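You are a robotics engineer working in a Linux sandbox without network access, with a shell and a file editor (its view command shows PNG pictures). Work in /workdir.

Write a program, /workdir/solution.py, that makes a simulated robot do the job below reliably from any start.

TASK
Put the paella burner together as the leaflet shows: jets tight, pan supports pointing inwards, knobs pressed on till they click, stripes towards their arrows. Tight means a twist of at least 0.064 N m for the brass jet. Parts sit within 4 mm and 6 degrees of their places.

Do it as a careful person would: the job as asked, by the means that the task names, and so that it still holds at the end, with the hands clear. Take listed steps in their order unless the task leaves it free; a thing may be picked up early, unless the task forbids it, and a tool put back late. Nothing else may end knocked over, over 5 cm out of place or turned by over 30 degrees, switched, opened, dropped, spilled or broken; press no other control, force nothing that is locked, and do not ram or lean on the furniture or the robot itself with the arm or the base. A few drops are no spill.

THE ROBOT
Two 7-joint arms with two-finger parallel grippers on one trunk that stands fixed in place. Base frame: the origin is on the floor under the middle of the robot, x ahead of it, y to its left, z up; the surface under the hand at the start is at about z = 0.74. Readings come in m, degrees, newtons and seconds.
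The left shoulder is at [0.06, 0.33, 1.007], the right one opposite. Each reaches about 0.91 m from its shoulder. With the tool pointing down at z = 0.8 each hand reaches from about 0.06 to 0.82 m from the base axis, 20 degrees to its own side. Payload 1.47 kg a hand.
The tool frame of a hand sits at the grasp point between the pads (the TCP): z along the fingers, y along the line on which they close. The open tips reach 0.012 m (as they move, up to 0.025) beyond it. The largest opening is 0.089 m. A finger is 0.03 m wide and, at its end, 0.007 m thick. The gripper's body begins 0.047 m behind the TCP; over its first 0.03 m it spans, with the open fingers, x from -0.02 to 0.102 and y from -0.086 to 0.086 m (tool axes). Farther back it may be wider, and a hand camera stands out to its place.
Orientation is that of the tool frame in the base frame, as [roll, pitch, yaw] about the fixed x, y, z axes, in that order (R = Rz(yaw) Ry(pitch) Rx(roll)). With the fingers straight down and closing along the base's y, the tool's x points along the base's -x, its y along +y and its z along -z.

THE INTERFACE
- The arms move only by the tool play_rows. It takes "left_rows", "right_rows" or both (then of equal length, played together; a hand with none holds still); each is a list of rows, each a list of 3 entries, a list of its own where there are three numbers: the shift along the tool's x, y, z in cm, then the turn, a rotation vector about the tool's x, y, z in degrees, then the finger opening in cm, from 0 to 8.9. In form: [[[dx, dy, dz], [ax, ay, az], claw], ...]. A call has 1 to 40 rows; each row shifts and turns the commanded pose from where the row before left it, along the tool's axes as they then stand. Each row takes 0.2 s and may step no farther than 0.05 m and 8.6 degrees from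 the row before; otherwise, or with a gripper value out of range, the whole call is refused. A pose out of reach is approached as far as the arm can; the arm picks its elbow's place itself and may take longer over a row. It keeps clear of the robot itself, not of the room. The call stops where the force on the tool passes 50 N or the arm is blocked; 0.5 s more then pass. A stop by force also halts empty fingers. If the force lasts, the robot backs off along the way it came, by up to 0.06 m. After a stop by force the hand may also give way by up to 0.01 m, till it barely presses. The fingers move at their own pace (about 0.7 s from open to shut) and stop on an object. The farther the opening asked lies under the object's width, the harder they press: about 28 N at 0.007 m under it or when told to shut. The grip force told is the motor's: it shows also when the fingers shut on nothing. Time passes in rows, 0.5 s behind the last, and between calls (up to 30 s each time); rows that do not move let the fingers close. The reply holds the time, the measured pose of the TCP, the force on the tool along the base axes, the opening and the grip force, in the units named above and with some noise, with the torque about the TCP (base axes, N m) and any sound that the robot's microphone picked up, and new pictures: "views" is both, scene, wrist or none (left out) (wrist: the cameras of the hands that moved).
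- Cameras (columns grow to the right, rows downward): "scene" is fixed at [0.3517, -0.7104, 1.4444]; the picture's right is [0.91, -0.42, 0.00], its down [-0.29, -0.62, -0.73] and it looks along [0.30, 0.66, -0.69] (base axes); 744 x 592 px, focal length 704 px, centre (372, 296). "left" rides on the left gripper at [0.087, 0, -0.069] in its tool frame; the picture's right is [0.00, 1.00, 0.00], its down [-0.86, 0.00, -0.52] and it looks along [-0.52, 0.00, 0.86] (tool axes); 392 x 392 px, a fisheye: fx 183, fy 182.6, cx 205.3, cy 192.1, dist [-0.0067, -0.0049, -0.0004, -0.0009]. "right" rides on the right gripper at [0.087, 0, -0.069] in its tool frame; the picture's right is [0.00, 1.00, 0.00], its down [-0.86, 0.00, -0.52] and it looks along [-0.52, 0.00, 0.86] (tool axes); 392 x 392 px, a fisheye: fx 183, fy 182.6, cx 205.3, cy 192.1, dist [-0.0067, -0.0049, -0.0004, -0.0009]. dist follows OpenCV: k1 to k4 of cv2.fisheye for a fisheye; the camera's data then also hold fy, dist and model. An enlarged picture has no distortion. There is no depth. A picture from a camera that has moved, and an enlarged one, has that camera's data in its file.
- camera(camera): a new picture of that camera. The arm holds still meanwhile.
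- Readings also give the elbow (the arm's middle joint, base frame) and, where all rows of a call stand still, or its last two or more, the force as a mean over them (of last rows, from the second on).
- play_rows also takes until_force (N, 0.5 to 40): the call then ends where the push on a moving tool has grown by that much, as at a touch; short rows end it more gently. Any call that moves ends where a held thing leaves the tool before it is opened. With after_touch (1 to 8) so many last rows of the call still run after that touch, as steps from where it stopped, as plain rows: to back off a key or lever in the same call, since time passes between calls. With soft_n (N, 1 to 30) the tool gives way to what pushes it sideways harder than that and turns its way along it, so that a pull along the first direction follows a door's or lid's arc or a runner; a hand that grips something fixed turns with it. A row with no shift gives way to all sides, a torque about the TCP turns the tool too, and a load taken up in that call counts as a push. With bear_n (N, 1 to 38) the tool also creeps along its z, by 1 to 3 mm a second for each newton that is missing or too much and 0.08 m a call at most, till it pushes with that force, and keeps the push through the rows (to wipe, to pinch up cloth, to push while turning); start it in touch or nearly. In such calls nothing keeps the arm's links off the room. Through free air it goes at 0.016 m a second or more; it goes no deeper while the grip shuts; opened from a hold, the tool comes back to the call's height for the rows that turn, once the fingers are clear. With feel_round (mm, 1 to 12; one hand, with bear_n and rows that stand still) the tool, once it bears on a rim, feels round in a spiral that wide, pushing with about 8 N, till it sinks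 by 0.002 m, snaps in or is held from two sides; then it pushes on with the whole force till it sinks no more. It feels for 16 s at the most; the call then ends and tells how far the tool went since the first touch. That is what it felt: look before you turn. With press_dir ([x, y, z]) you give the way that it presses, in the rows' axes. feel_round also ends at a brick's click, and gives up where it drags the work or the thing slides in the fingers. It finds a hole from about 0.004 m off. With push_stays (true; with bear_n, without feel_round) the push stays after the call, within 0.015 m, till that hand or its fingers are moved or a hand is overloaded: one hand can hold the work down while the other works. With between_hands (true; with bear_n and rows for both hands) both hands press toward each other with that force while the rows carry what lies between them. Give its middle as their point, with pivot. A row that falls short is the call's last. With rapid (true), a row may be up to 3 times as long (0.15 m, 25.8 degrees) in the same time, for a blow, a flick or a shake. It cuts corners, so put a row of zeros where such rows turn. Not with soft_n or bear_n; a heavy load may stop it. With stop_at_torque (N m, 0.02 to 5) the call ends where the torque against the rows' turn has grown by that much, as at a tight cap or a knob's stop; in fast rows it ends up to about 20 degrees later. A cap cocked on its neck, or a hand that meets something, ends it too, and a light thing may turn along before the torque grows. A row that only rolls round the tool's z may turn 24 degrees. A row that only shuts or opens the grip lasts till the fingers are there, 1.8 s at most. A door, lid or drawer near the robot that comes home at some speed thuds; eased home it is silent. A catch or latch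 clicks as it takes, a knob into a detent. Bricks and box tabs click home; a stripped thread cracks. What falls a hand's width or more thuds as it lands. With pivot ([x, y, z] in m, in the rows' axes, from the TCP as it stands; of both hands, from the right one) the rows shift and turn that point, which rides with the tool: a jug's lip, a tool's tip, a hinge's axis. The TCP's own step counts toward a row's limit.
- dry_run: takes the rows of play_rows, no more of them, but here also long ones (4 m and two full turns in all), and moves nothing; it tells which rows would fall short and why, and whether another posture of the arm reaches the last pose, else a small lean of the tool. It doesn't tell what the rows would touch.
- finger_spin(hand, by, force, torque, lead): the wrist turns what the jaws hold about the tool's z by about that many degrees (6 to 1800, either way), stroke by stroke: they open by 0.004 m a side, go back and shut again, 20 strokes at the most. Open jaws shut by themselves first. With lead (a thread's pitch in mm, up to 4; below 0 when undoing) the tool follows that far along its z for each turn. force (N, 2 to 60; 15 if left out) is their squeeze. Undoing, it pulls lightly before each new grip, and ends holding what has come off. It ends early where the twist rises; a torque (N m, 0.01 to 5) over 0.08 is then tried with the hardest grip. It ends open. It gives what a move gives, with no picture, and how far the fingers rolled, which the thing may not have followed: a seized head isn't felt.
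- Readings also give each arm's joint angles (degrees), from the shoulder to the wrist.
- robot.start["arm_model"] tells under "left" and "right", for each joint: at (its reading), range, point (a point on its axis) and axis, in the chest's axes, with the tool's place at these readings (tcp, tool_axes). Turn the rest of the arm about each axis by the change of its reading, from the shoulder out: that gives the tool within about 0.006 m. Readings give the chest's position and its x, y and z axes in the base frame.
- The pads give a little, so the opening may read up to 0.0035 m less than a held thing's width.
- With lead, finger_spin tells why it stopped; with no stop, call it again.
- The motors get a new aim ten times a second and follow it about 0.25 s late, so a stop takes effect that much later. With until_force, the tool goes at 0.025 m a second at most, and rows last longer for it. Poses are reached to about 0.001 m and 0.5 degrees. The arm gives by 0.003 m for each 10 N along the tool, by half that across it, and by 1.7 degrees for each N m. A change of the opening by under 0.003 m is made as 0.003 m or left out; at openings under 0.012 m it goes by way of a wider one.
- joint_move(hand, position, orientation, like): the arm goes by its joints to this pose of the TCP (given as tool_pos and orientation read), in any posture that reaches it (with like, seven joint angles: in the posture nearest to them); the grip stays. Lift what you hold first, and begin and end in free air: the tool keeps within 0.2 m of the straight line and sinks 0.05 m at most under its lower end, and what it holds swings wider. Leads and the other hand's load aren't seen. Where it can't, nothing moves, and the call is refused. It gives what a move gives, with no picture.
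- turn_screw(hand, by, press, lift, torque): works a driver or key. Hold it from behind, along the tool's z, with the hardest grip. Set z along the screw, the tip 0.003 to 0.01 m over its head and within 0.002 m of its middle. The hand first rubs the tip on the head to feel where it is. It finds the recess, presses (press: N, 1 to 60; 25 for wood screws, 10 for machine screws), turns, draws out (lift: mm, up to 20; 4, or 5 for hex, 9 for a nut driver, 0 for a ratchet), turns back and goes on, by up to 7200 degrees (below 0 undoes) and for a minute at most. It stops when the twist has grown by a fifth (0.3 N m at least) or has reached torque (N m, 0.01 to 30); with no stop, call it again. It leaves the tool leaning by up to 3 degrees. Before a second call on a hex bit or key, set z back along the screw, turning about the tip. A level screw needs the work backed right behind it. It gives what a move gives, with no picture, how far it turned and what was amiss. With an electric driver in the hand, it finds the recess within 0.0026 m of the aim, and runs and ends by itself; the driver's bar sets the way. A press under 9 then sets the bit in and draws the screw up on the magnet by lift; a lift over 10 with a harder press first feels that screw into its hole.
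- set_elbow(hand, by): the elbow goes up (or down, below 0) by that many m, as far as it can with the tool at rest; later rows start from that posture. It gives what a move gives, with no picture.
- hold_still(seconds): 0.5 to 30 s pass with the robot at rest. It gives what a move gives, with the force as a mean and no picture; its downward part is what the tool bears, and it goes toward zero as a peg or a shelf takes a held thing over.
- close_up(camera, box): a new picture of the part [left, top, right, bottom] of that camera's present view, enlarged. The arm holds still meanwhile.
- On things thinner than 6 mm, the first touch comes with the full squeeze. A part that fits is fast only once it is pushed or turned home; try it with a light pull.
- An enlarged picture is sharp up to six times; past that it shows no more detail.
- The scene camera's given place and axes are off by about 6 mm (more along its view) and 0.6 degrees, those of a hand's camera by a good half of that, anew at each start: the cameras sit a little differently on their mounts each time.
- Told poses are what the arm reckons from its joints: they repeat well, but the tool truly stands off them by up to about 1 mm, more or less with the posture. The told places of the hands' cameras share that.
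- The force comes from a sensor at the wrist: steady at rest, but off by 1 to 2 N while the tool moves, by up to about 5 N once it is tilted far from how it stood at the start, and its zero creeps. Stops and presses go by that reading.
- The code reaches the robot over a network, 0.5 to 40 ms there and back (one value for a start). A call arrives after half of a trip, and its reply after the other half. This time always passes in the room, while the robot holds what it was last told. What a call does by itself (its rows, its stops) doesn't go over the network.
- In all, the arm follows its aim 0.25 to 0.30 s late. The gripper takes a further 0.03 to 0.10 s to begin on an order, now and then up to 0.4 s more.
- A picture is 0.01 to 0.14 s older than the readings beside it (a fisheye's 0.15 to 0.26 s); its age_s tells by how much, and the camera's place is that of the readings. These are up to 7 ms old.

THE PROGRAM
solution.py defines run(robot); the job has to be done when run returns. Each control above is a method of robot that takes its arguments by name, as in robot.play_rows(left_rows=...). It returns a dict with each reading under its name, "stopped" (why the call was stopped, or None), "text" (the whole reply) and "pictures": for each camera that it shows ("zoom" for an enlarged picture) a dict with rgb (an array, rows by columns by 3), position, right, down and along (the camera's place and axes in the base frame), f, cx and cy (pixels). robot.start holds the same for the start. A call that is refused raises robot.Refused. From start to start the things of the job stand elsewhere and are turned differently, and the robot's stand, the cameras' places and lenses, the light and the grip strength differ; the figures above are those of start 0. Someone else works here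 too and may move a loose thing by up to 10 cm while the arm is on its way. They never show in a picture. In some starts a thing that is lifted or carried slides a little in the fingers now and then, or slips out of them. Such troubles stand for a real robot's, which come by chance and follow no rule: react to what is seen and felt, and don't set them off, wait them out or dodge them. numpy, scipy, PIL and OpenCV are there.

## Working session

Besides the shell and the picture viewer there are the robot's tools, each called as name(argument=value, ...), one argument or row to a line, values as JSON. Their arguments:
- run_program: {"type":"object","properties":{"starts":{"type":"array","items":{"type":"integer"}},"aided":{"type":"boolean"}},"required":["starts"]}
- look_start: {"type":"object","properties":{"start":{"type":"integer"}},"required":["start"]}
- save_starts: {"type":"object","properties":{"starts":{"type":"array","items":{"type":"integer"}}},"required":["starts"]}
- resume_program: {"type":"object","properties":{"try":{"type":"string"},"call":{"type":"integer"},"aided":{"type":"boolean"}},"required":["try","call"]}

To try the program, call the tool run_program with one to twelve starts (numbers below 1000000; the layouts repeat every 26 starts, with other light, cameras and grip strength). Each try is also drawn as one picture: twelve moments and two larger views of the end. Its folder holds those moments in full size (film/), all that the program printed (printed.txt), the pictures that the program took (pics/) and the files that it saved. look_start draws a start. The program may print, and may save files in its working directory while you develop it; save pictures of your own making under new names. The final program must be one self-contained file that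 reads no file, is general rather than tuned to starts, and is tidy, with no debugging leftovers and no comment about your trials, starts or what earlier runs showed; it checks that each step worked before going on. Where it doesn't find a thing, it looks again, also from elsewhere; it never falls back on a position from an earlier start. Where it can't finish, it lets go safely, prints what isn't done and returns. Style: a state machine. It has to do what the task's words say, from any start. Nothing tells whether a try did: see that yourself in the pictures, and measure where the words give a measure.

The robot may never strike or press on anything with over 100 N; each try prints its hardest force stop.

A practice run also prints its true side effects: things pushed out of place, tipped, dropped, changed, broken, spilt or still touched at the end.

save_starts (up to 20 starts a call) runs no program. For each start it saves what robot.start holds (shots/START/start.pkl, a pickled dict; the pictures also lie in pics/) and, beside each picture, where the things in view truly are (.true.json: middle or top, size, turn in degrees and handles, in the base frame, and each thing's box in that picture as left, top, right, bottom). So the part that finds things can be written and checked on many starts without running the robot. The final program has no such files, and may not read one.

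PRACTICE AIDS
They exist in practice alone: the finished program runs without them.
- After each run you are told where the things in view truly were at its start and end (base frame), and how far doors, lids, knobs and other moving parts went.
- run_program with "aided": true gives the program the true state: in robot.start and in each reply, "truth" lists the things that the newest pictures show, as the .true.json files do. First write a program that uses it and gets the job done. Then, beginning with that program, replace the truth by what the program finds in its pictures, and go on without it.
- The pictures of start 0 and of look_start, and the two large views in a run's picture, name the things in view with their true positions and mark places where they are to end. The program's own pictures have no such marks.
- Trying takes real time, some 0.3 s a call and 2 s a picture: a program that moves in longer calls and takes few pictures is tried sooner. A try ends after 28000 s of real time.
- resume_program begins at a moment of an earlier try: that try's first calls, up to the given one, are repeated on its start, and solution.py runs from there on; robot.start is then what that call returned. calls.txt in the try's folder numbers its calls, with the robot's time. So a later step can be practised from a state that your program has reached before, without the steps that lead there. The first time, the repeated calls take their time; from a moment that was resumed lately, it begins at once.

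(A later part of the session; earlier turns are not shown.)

View /workdir/v/m0.png

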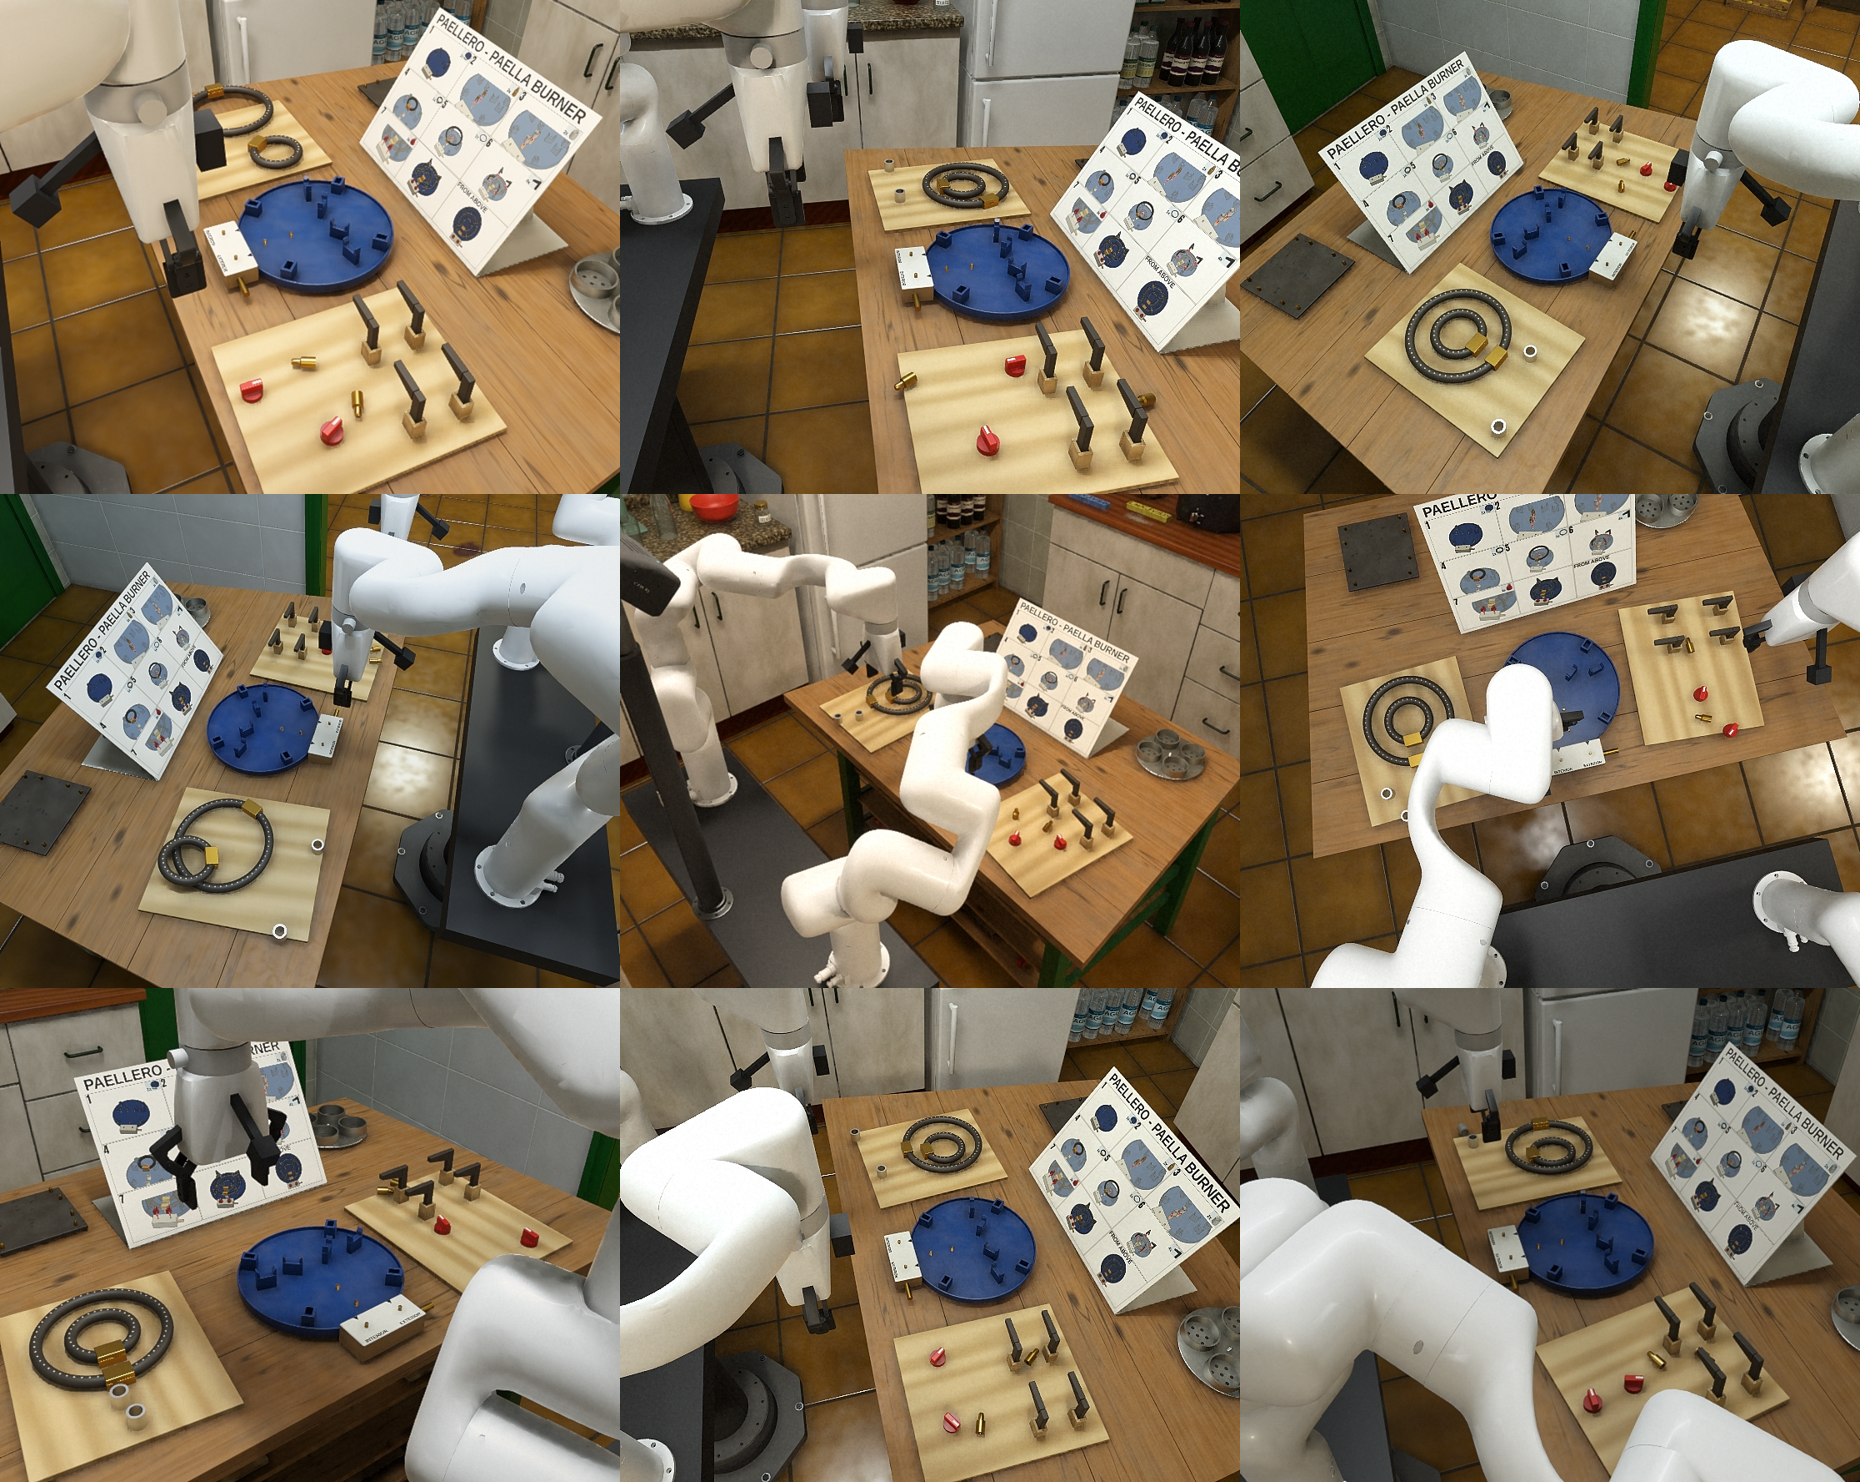

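View /workdir/v/m1.png

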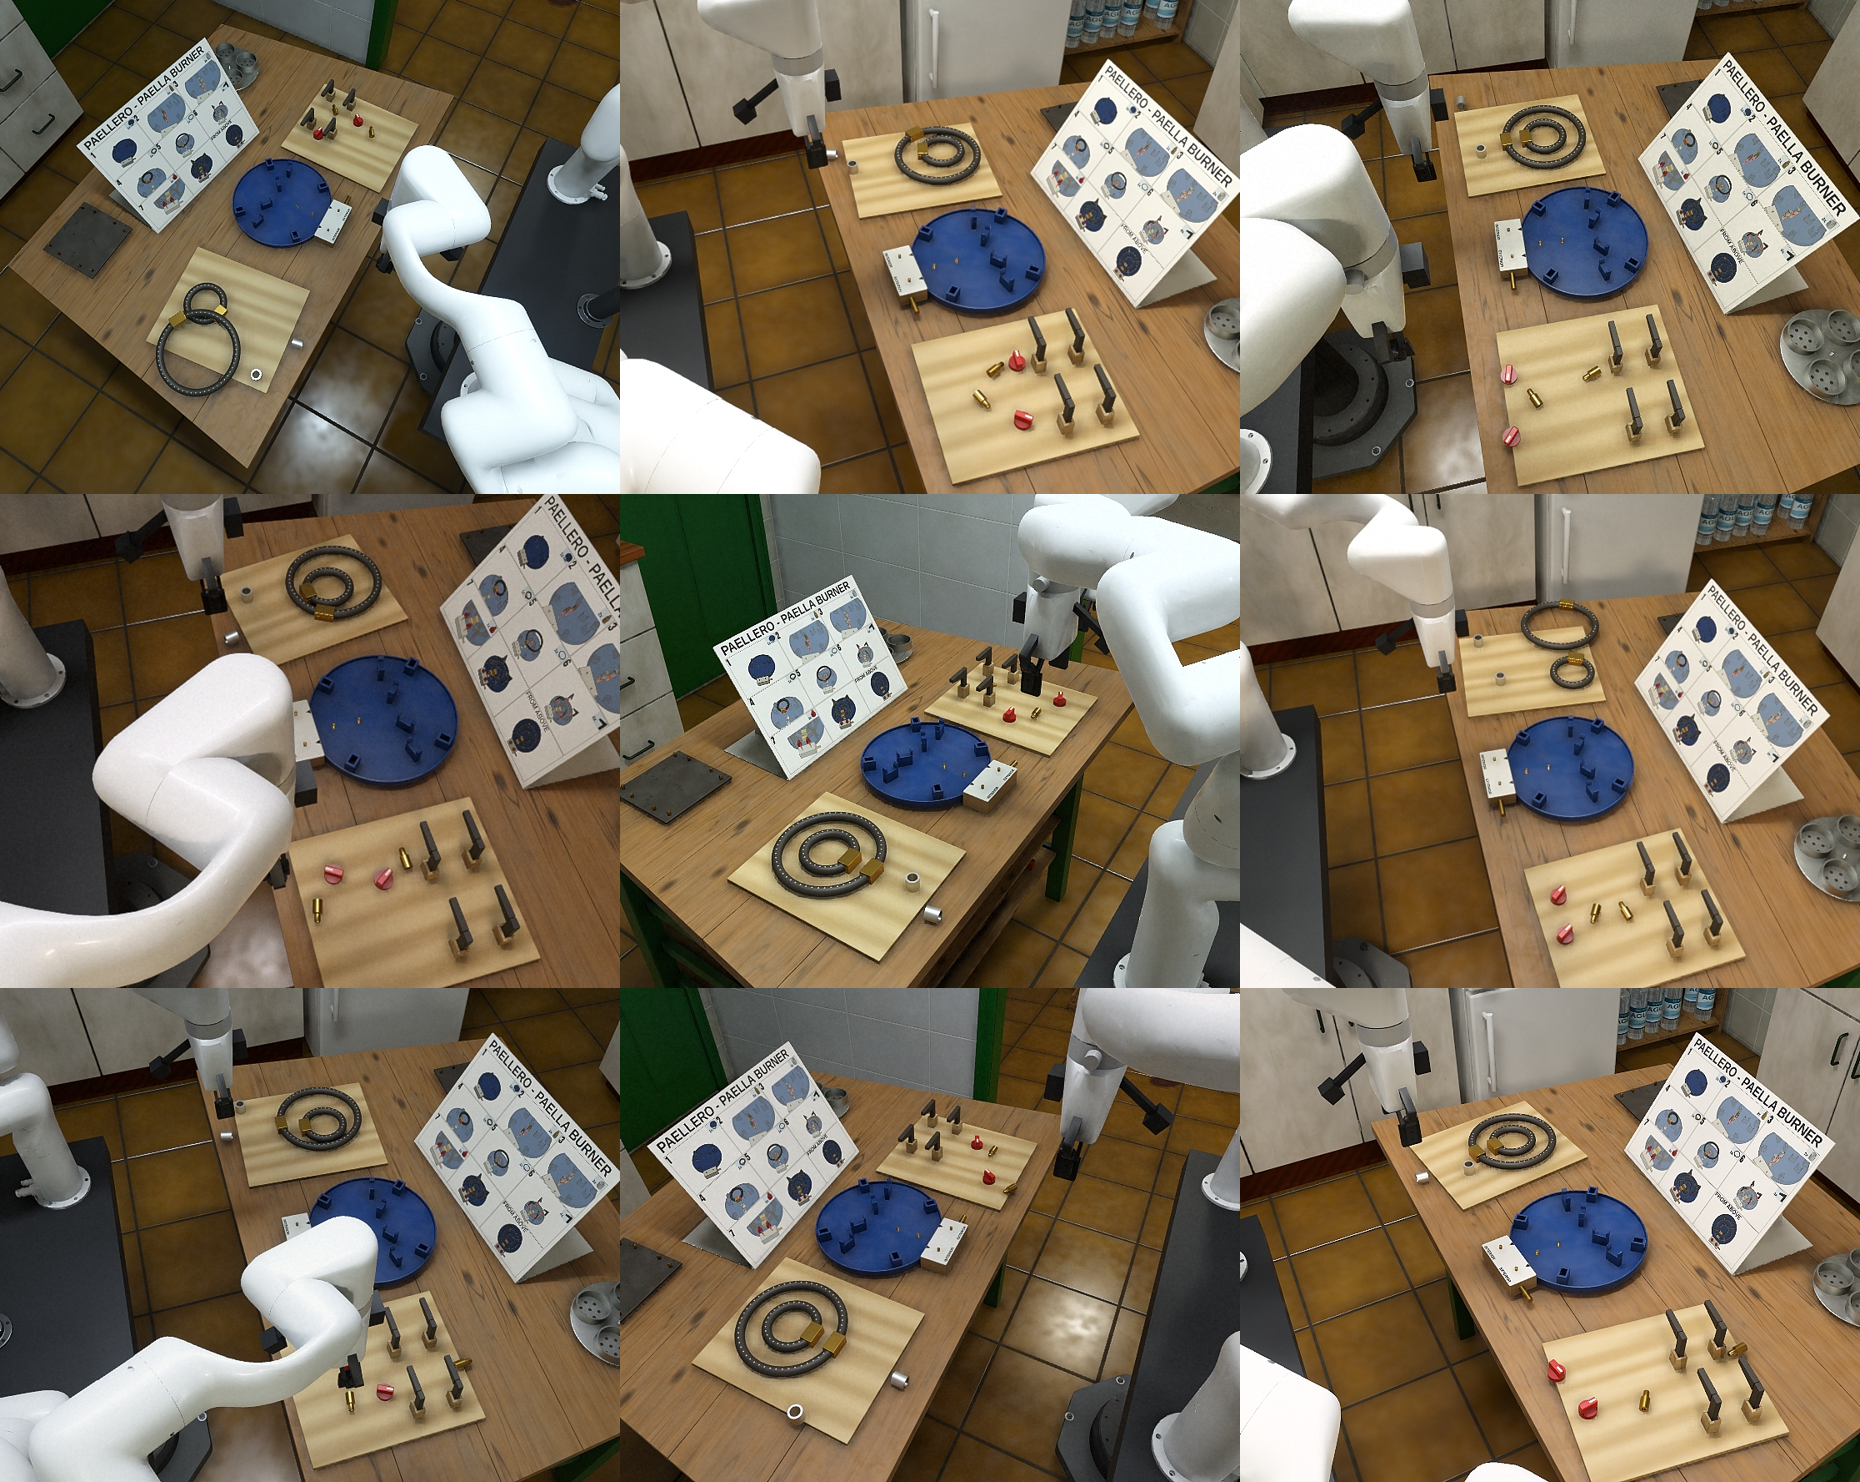

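View /workdir/v/m2.png

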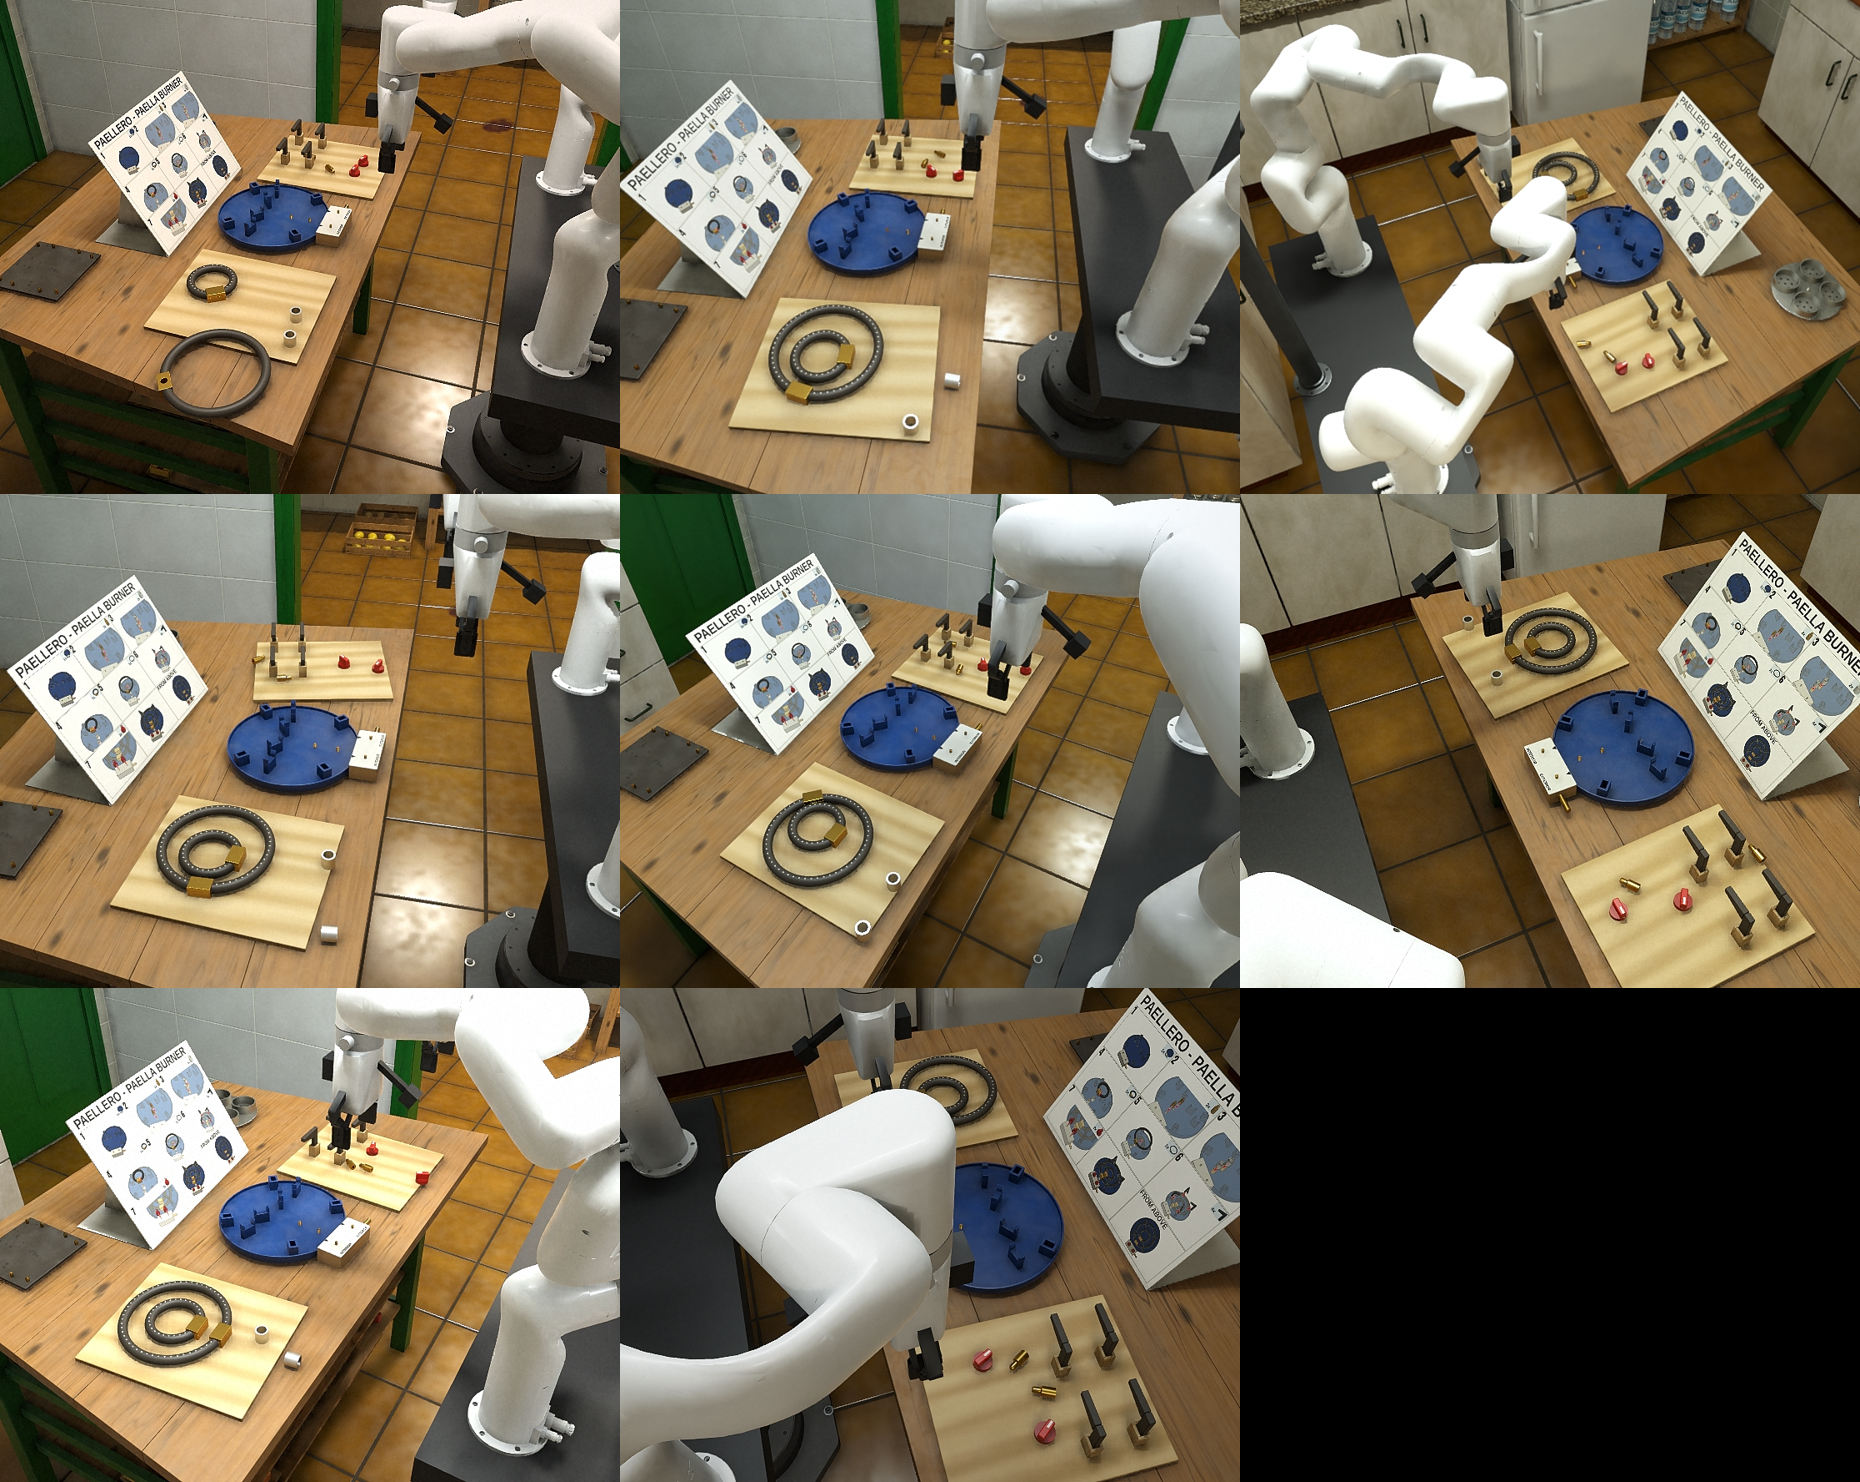

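look_start(
  start=2,
)

```text
time: 0.0
left_tool_pos: [0.4075, 0.2187, 1.0392]
left_orientation: [180.0, -0.1, 179.9]
left_ft_force: [0.0, 0.0, 0.0]
left_torque: [0.0, 0.0, 0.0]
left_width: 0.0888
left_gripper_force: 0.1
left_joint angles: [37.4, -23.2, -16.4, 126.7, -6.6, 75.8, -156.1]
left_elbow: [0.014, 0.3838, 1.2959]
right_tool_pos: [0.4496, -0.6686, 1.0636]
right_orientation: [180.0, 0.0, 180.0]
right_ft_force: [0.0, 0.0, 0.0]
right_torque: [0.0, 0.0, 0.0]
right_width: 0.0888
right_gripper_force: 0.0
right_joint angles: [-12.5, 8.5, -31.2, 92.2, 4.5, 80.6, 135.8]
right_elbow: [0.1402, -0.376, 1.2901]
chest position: [-0.0, -0.0001, 1.0071]
chest axes: [[1.0, 0.0, 0.0], [0.0, 1.0, 0.0], [0.0, 0.0, 1.0]]
pictures: runs/003_start2/pics/000_scene.png, runs/003_start2/pics/000_right.png, runs/003_start2/pics/000_left.png
```

```bash
cd /workdir; cat > solution.py <<'EOF'
import numpy as np, os
def run(robot):
    print(os.getcwd(), os.listdir('.'))
    print([a for a in dir(robot) if not a.startswith('_')])
    boxes=[[90,55,350,335],[100,150,220,270],[170,90,290,210],[220,60,340,180],[130,190,250,310],[200,150,320,270],[290,215,480,350],[140,330,350,480],[370,120,540,260]]
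    for b in boxes:
        r=robot.close_up(camera='scene',box=b)
        p=r['pictures']['zoom']
        print({k:(v.shape if k=='rgb' else v) for k,v in p.items()})
    print(r['text']); print(r.keys())
    print(r.get('truth'))
EOF
```

```text
(no output)
```

run_program(
  starts=[2],
  aided=true,
)

```text
start 2: the program ran to its end; ended at 0 s after 9 calls; force stops 0; side effects: none; picture: runs/004_start2/film.png
truly, at the start (base frame, m): burner stand middle [0.688, 0.117, 0.768], turned -92.0 degrees; air collar middle [0.574, 0.541, 0.762], turned 37.0 degrees; large burner ring middle [0.741, 0.424, 0.759], turned -96.0 degrees; air collar middle [0.599, 0.397, 0.762], turned 128.0 degrees; small burner ring middle [0.742, 0.424, 0.759], turned -96.0 degrees; pan support middle [0.79, -0.118, 0.788], turned -90.0 degrees; pan support middle [0.72, -0.118, 0.788], turned -90.0 degrees; pan support middle [0.79, -0.238, 0.788], turned -90.0 degrees; pan support middle [0.72, -0.238, 0.788], turned -90.0 degrees; brass jet middle [0.668, -0.183, 0.758], turned -127.0 degrees; gas knob middle [0.534, -0.159, 0.762], turned 12.0 degrees; brass jet middle [0.637, -0.099, 0.758], turned -64.0 degrees; gas knob middle [0.606, -0.181, 0.762], turned 169.0 degrees
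truly, at the end (base frame, m): burner stand middle [0.688, 0.117, 0.768], turned -92.0 degrees; air collar middle [0.574, 0.541, 0.762], turned 37.0 degrees; large burner ring middle [0.741, 0.424, 0.759], turned -96.0 degrees; air collar middle [0.599, 0.397, 0.762], turned 128.0 degrees; small burner ring middle [0.742, 0.424, 0.759], turned -96.0 degrees; pan support middle [0.79, -0.118, 0.788], turned -90.0 degrees; pan support middle [0.72, -0.118, 0.788], turned -90.0 degrees; pan support middle [0.79, -0.238, 0.788], turned -90.0 degrees; pan support middle [0.72, -0.238, 0.788], turned -90.0 degrees; brass jet middle [0.668, -0.183, 0.758], turned -127.0 degrees; gas knob middle [0.534, -0.159, 0.762], turned 12.0 degrees; brass jet middle [0.637, -0.099, 0.758], turned -64.0 degrees; gas knob middle [0.606, -0.181, 0.762], turned 169.0 degrees
454, 0.764 , 1.6031]), 'right': array([-0.8713, -0.4908,  0.    ]), 'down': array([-0.3751,  0.6658, -0.645 ]), 'along': array([ 0.3166, -0.562 , -0.7642]), 'f': 2158.1, 'cx': 821.9, 'cy': -90.2, 'age_s': 0.084, 'rgb': (592, 744, 3)}
{'position': array([0.3454, 0.764 , 1.6031]), 'right': array([-0.8713, -0.4908,  0.    ]), 'down': array([-0.3751,  0.6658, -0.645 ]), 'along': array([ 0.3166, -0.562 , -0.7642]), 'f': 2575.8, 'cx': 21.0, 'cy': 744.2, 'age_s': 0.058, 'rgb': (592, 744, 3)}
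4.23 times; it has an f, cx and cy of its own
dict_keys(['stopped', 'text', '4.23 times; it has an f, cx and cy of its own', 'truth', 'pictures'])
[{'name': 'burner stand', 'centre': [0.688, 0.117, 0.768], 'size': [0.27, 0.316, 0.057], 'yaw': -92.0, 'tilt': 0, 'foot_top_z': [0.74, 0.797]}, {'name': 'air collar', 'centre': [0.574, 0.541, 0.762], 'size': [0.024, 0.024, 0.024], 'yaw': 37.0, 'tilt': 0, 'foot_top_z': [0.75, 0.774]}, {'name': 'large burner ring', 'centre': [0.741, 0.424, 0.759], 'size': [0.208, 0.208, 0.025], 'yaw': -96.0, 'tilt': 0, 'foot_top_z': [0.746, 0.772]}, {'name': 'air collar', 'centre': [0.599, 0.397, 0.762], 'size': [0.024, 0.024, 0.024], 'yaw': 128.0, 'tilt': 0, 'foot_top_z': [0.75, 0.774]}, {'name': 'small burner ring', 'centre': [0.742, 0.424, 0.759], 'size': [0.116, 0.116, 0.025], 'yaw': -96.0, 'tilt': 0, 'foot_top_z': [0.746, 0.772]}, {'name': 'pan support', 'centre': [0.79, -0.118, 0.788], 'size': [0.064, 0.01, 0.076], 'yaw': -90.0, 'tilt': 1, 'foot_top_z': [0.749, 0.826]}, {'name': 'pan support', 'centre': [0.72, -0.118, 0.788], 'size': [0.064, 0.01, 0.076], 'yaw': -90.0, 'tilt': 1, 'foot_top_z': [0.749, 0.826]}, {'name': 'pan support', 'centre': [0.79, -0.238, 0.788], 'size': [0.064, 0.01, 0.076], 'yaw': -90.0, 'tilt': 1, 'foot_top_z': [0.749, 0.826]}, {'name': 'pan support', 'centre': [0.72, -0.238, 0.788], 'size': [0.064, 0.01, 0.076], 'yaw': -90.0, 'tilt': 1, 'foot_top_z': [0.749, 0.826]}, {'name': 'brass jet', 'centre': [0.668, -0.183, 0.758], 'size': [0.016, 0.016, 0.034], 'yaw': -127.0, 'tilt': 90, 'foot_top_z': [0.75, 0.766]}, {'name': 'gas knob', 'centre': [0.534, -0.159, 0.762], 'size': [0.03, 0.03, 0.024], 'yaw': 12.0, 'tilt': 0, 'foot_top_z': [0.75, 0.774]}, {'name': 'brass jet', 'centre': [0.637, -0.099, 0.758], 'size': [0.016, 0.016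, 0.034], 'yaw': -64.0, 'tilt': 90, 'foot_top_z': [0.75, 0.766]}, {'name': 'gas knob', 'centre': [0.606, -0.181, 0.762], 'size': [0.03, 0.03, 0.024], 'yaw': 169.0, 'tilt': 0, 'foot_top_z': [0.75, 0.774]}]
```

```bash
cd /workdir; ls -R runs/004_start2; head -c 1500 runs/004_start2/printed.txt; cat runs/004_start2/calls.txt
```

```text
runs/004_start2:
calls.txt
film
film.png
pics
printed.txt
solution.py

runs/004_start2/film:
00_0s.png
01_0s.png
02_0s.png
03_0s.png
04_0s.png
05_0s.png
06_0s.png
07_0s.png
08_0s.png
09_0s.png
10_0s.png
11_0s.png

runs/004_start2/pics:
000_left.json
000_left.png
000_right.json
000_right.png
000_scene.json
000_scene.png
001_zoom.json
001_zoom.png
002_zoom.json
002_zoom.png
003_zoom.json
003_zoom.png
004_zoom.json
004_zoom.png
005_zoom.json
005_zoom.png
006_zoom.json
006_zoom.png
007_zoom.json
007_zoom.png
008_zoom.json
008_zoom.png
009_zoom.json
009_zoom.png
/workdir/runs/004_start2 ['.link', 'solution.py', 'printed.txt', 'pics']
['Refused', 'start']
{'position': array([0.3454, 0.764 , 1.6031]), 'right': array([-0.8713, -0.4908,  0.    ]), 'down': array([-0.3751,  0.6658, -0.645 ]), 'along': array([ 0.3166, -0.562 , -0.7642]), 'f': 1287.9, 'cx': 693.4, 'cy': 509.5, 'age_s': 0.105, 'rgb': (592, 744, 3)}
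{'position': array([0.3454, 0.764 , 1.6031]), 'right': array([-0.8713, -0.4908,  0.    ]), 'down': array([-0.3751,  0.6658, -0.645 ]), 'along': array([ 0.3166, -0.562 , -0.7642]), 'f': 3005.1, 'cx': 1417.9, 'cy': 720.3, 'age_s': 0.068, 'rgb': (592, 744, 3)}
{'position': array([0.3454, 0.764 , 1.6031]), 'right': array([-0.8713, -0.4908,  0.    ]), 'down': array([-0.3751,  0.6658, -0.645 ]), 'along': array([ 0.3166, -0.562 , -0.7642]), 'f': 3005.1, 'cx': 1072.5, 'cy': 1016.3, 'age_s': 0.098, 'rgb': (592, 744, 3)}
{'position': array([0.3454, 0.764 , 1.6031]), 'right': array([-0.8713, -0.4908,  0.    ]), 'down': array([-0.3751,  0.6658, -0.645 ]), 'along': array([ 0.3166, -0.562 , -0.7642]), 'f': 3005.1, 'cx': 825.9, 'cy': 1164.3, 'age_s': 0.118, 'rgb': (592, 744, 3)}
{'position': array([0.3454, 0.764 , 1.6031]), 'right': array([-0.8713, -0.4908,  0.    ]), 'down': array([-0.3751,  0.6658, -0.645 ]), 'along': array([ 0.3166, -0.562 , -0.7642]), 'f': 3005.1, 'cx': 1269.9, 'cy': 522.9, 'age_s': 0.071, 'rgb': (592, 744, 3)}
{'position': array([0.3454, 0.764 , 1.6031]), 'right': array([-0.8713, -0.4908,  0.    ]), 'down': array([-0.3751,  1 0.0 s close_up
2 0.1 s close_up
3 0.1 s close_up
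4 0.1 s close_up
5 0.1 s close_up
6 0.1 s close_up
7 0.2 s close_up
8 0.2 s close_up
9 0.2 s close_up
```

View /workdir/runs/004_start2/pics/001_zoom.png

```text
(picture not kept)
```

```bash
cd /workdir; cat > mont.py <<'EOF'
import sys
from PIL import Image, ImageDraw
def mont(files,out,cols=2,size=None):
    ims=[Image.open(f).convert('RGB') for f in files]
    if size: ims=[i.resize((size,int(size*i.height/i.width)),Image.LANCZOS) for i in ims]
    w=max(i.width for i in ims);h=max(i.height for i in ims)
    rows=(len(ims)+cols-1)//cols
    W=Image.new('RGB',(w*cols,h*rows))
    for k,i in enumerate(ims):
        ImageDraw.Draw(i).text((3,3),files[k].split('/')[-1],fill=(255,0,255))
        W.paste(i,((k%cols)*w,(k//cols)*h))
    W.save(out)
if __name__=='__main__':
    mont(sys.argv[4:],sys.argv[1],int(sys.argv[2]),int(sys.argv[3]) or None)
EOF
python3 mont.py v/a.png 2 0 runs/004_start2/pics/00[2-5]_zoom.png; python3 mont.py v/b.png 2 0 runs/004_start2/pics/00[6-9]_zoom.png
```

```text
(no output)
```

View /workdir/v/a.png

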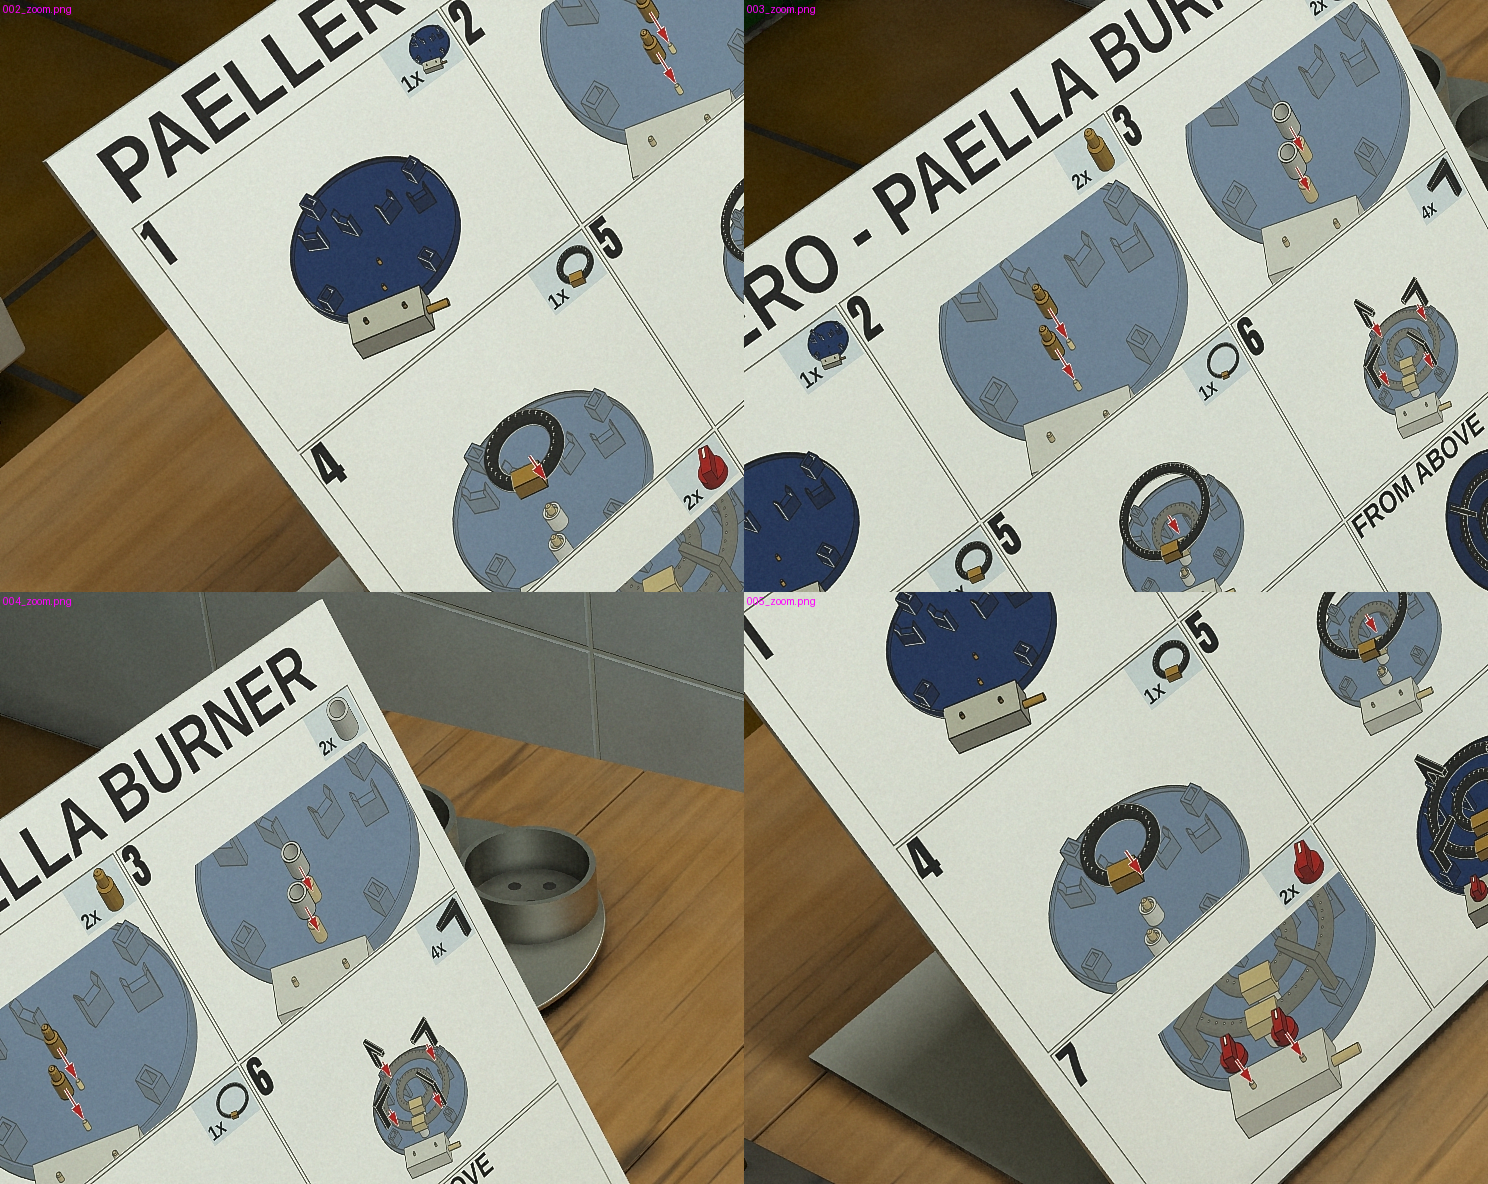

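View /workdir/v/b.png

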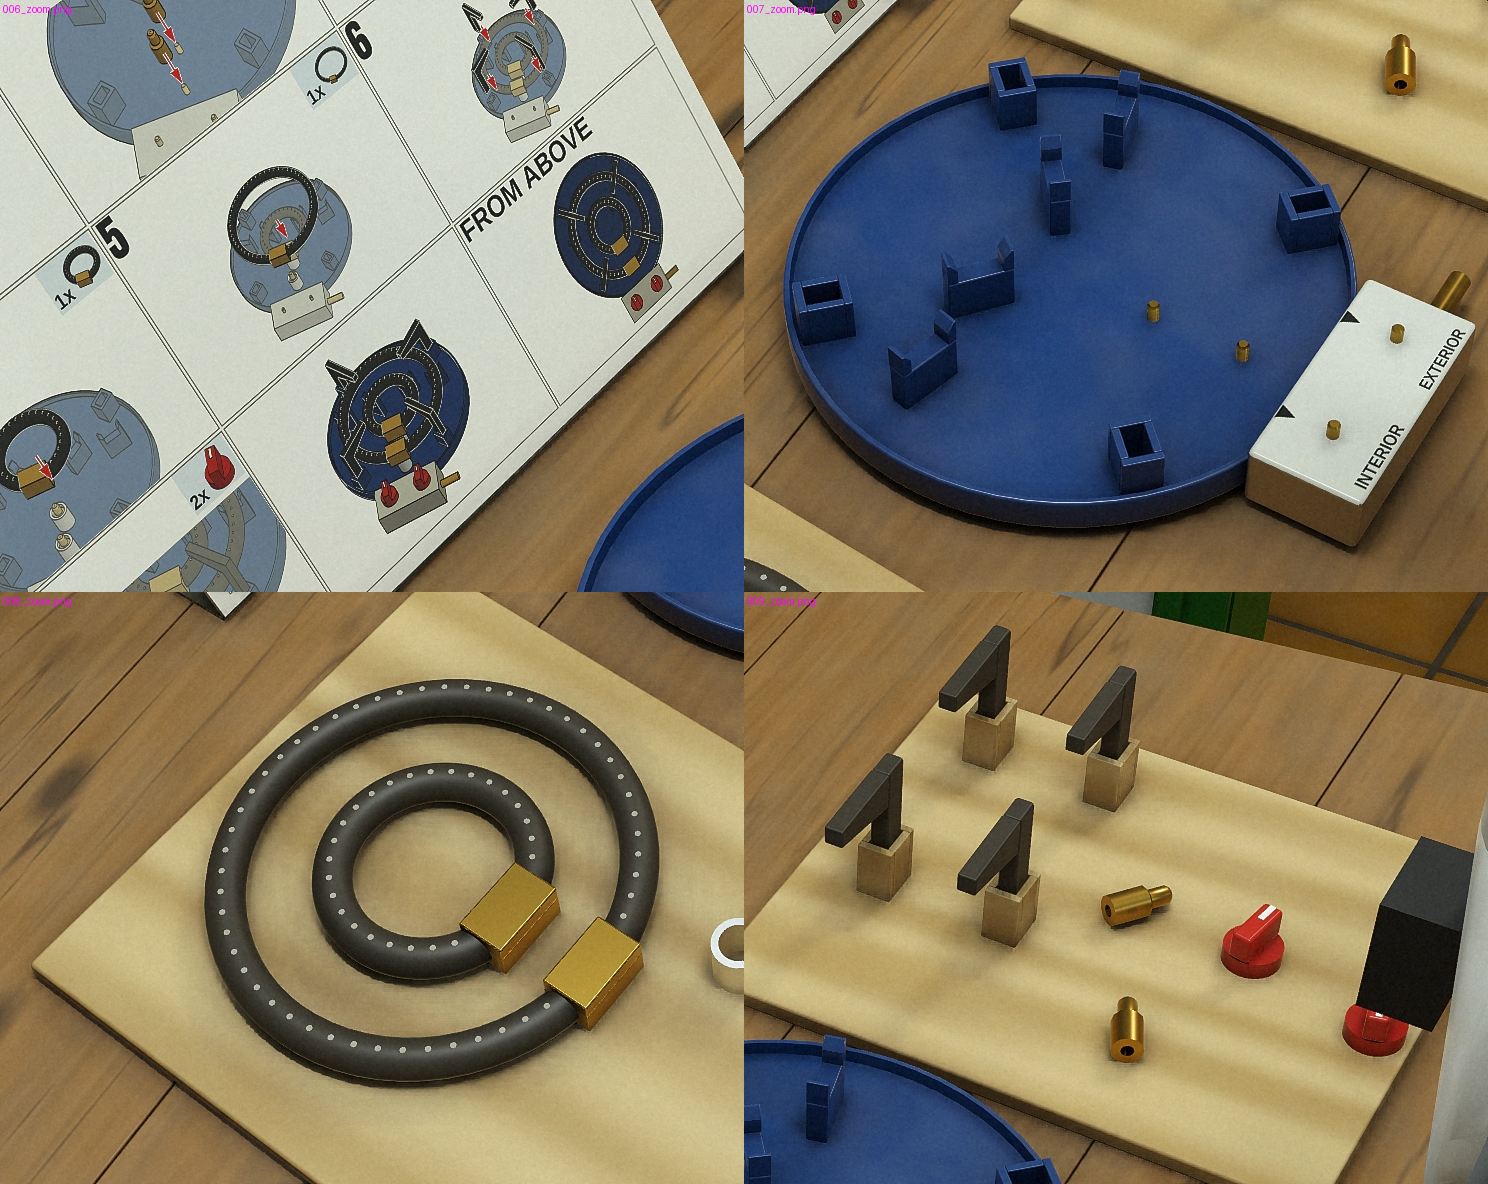

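```bash
cd /workdir; mkdir -p src; cat > src/dev.py <<'EOF'
import numpy as np, os, json, pickle
from scipy.spatial.transform import Rotation as Rot
np.set_printoptions(precision=4,suppress=True,linewidth=160)
def rpy(o): return Rot.from_euler('xyz',o,degrees=True).as_matrix()
def down(head,tilt=0.):
    """tool x has heading head (deg); tilt>0 lifts the camera side (tool z leans towards heading)"""
    R=np.array([[1,0,0],[0,-1,0],[0,0,-1.]])
    return Rot.from_euler('z',head,degrees=True).as_matrix()@Rot.from_euler('y',-tilt,degrees=True).as_matrix()@R
class H:
    def __init__(s,robot,hand):
        s.r=robot;s.h=hand;s.upd(robot.start);s.claw=8.9
    def upd(s,d):
        if s.h+'_tool_pos' in d:
            s.p=np.array(d[s.h+'_tool_pos']);s.R=rpy(d[s.h+'_orientation']);s.d=d
            s.q=d[s.h+'_joint angles'];s.w=d[s.h+'_width'];s.f=np.array(d[s.h+'_ft_force'])
        return d
    def rows(s,p,R,step=0.04,ang=8,claw=None,spin=0):
        p=np.array(p,float)
        if claw is not None: s.claw=claw
        rv=Rot.from_matrix(s.R.T@R).as_rotvec()
        n=max(1,int(np.ceil(np.linalg.norm(p-s.p)/step)),int(np.ceil(np.degrees(np.linalg.norm(rv))/ang)))
        out=[];Rc=s.R
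        for i in range(n):
            out.append([(Rc.T@(p-s.p)/n*100).tolist(),np.degrees(rv/n).tolist(),s.claw])
            Rc=Rc@Rot.from_rotvec(rv/n).as_matrix()
        return out
    def play(s,rows,**k):
        return s.upd(s.r.play_rows(**{s.h+'_rows':rows},**k))
    def go(s,p,R=None,step=0.04,ang=8,claw=None,**k):
        R=s.R if R is None else R
        rows=s.rows(p,R,step,ang,claw)
        for i in range(0,len(rows),40):
            d=s.play(rows[i:i+40],**k)
            if d['stopped']: break
        print(s.h,'go',np.array(p),'err mm',(s.p-p)*1000,'ang',Rot.from_matrix(R.T@s.R).as_rotvec(degrees=True),'q',s.q,'f',s.f,'w',s.w,'t',d['time'],d['stopped'])
        return d
    def jm(s,p,R,**k):
        d=s.upd(s.r.joint_move(hand=s.h,position=list(map(float,p)),orientation=Rot.from_matrix(R).as_euler('xyz',degrees=True).tolist(),**k))
        print(s.h,'jm',np.array(p),'err mm',(s.p-p)*1000,'q',s.q,'t',d['time'],d['stopped'])
        return d
    def grip(s,c,**k):
        s.claw=c
        d=s.play([[[0,0,0],[0,0,0],c]],**k)
        print('grip',c,s.w,d[s.h+'_gripper_force'],s.f,d['stopped'])
        return d
def extra(d):
    skip=('time','left_','right_','chest')
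    return ' | '.join(l for l in d['text'].split('\n') if not l.startswith(skip))
EOF
cat > /tmp/e.py <<'EOF'
def run(robot):
    R=H(robot,'right');L=H(robot,'left')
    d=R.go([0.62,-0.2,0.95],down(180),views='both')
    print(d['text'])
    for b in ([100,60,300,260],[140,20,260,140],[130,180,280,330],[0,0,392,392]):
        d=robot.close_up(camera='right',box=b);print(d['text'],{k:(v.shape if k=='rgb' else v) for k,v in d['pictures']['zoom'].items()})
    d=R.grip(0,views='wrist')
    d=robot.close_up(camera='right',box=[130,180,280,330])
    d=R.grip(1.6,views='wrist')
    d=robot.close_up(camera='right',box=[130,180,280,330])
    L.go([0.68,0.117,0.92],down(180),views='both')
    for b in ([100,60,300,260],[150,40,260,150],[150,100,260,210]):
        d=robot.close_up(camera='left',box=b)
    L.go([0.61,0.117,0.85],down(180),views='both')
    for b in ([100,40,300,240],[120,50,220,150],[190,50,290,150]):
        d=robot.close_up(camera='left',box=b)
    L.grip(1.6)
    d=robot.close_up(camera='scene',box=[380,180,520,300])
EOF
cat src/dev.py /tmp/e.py > solution.py
```

```text
(no output)
```

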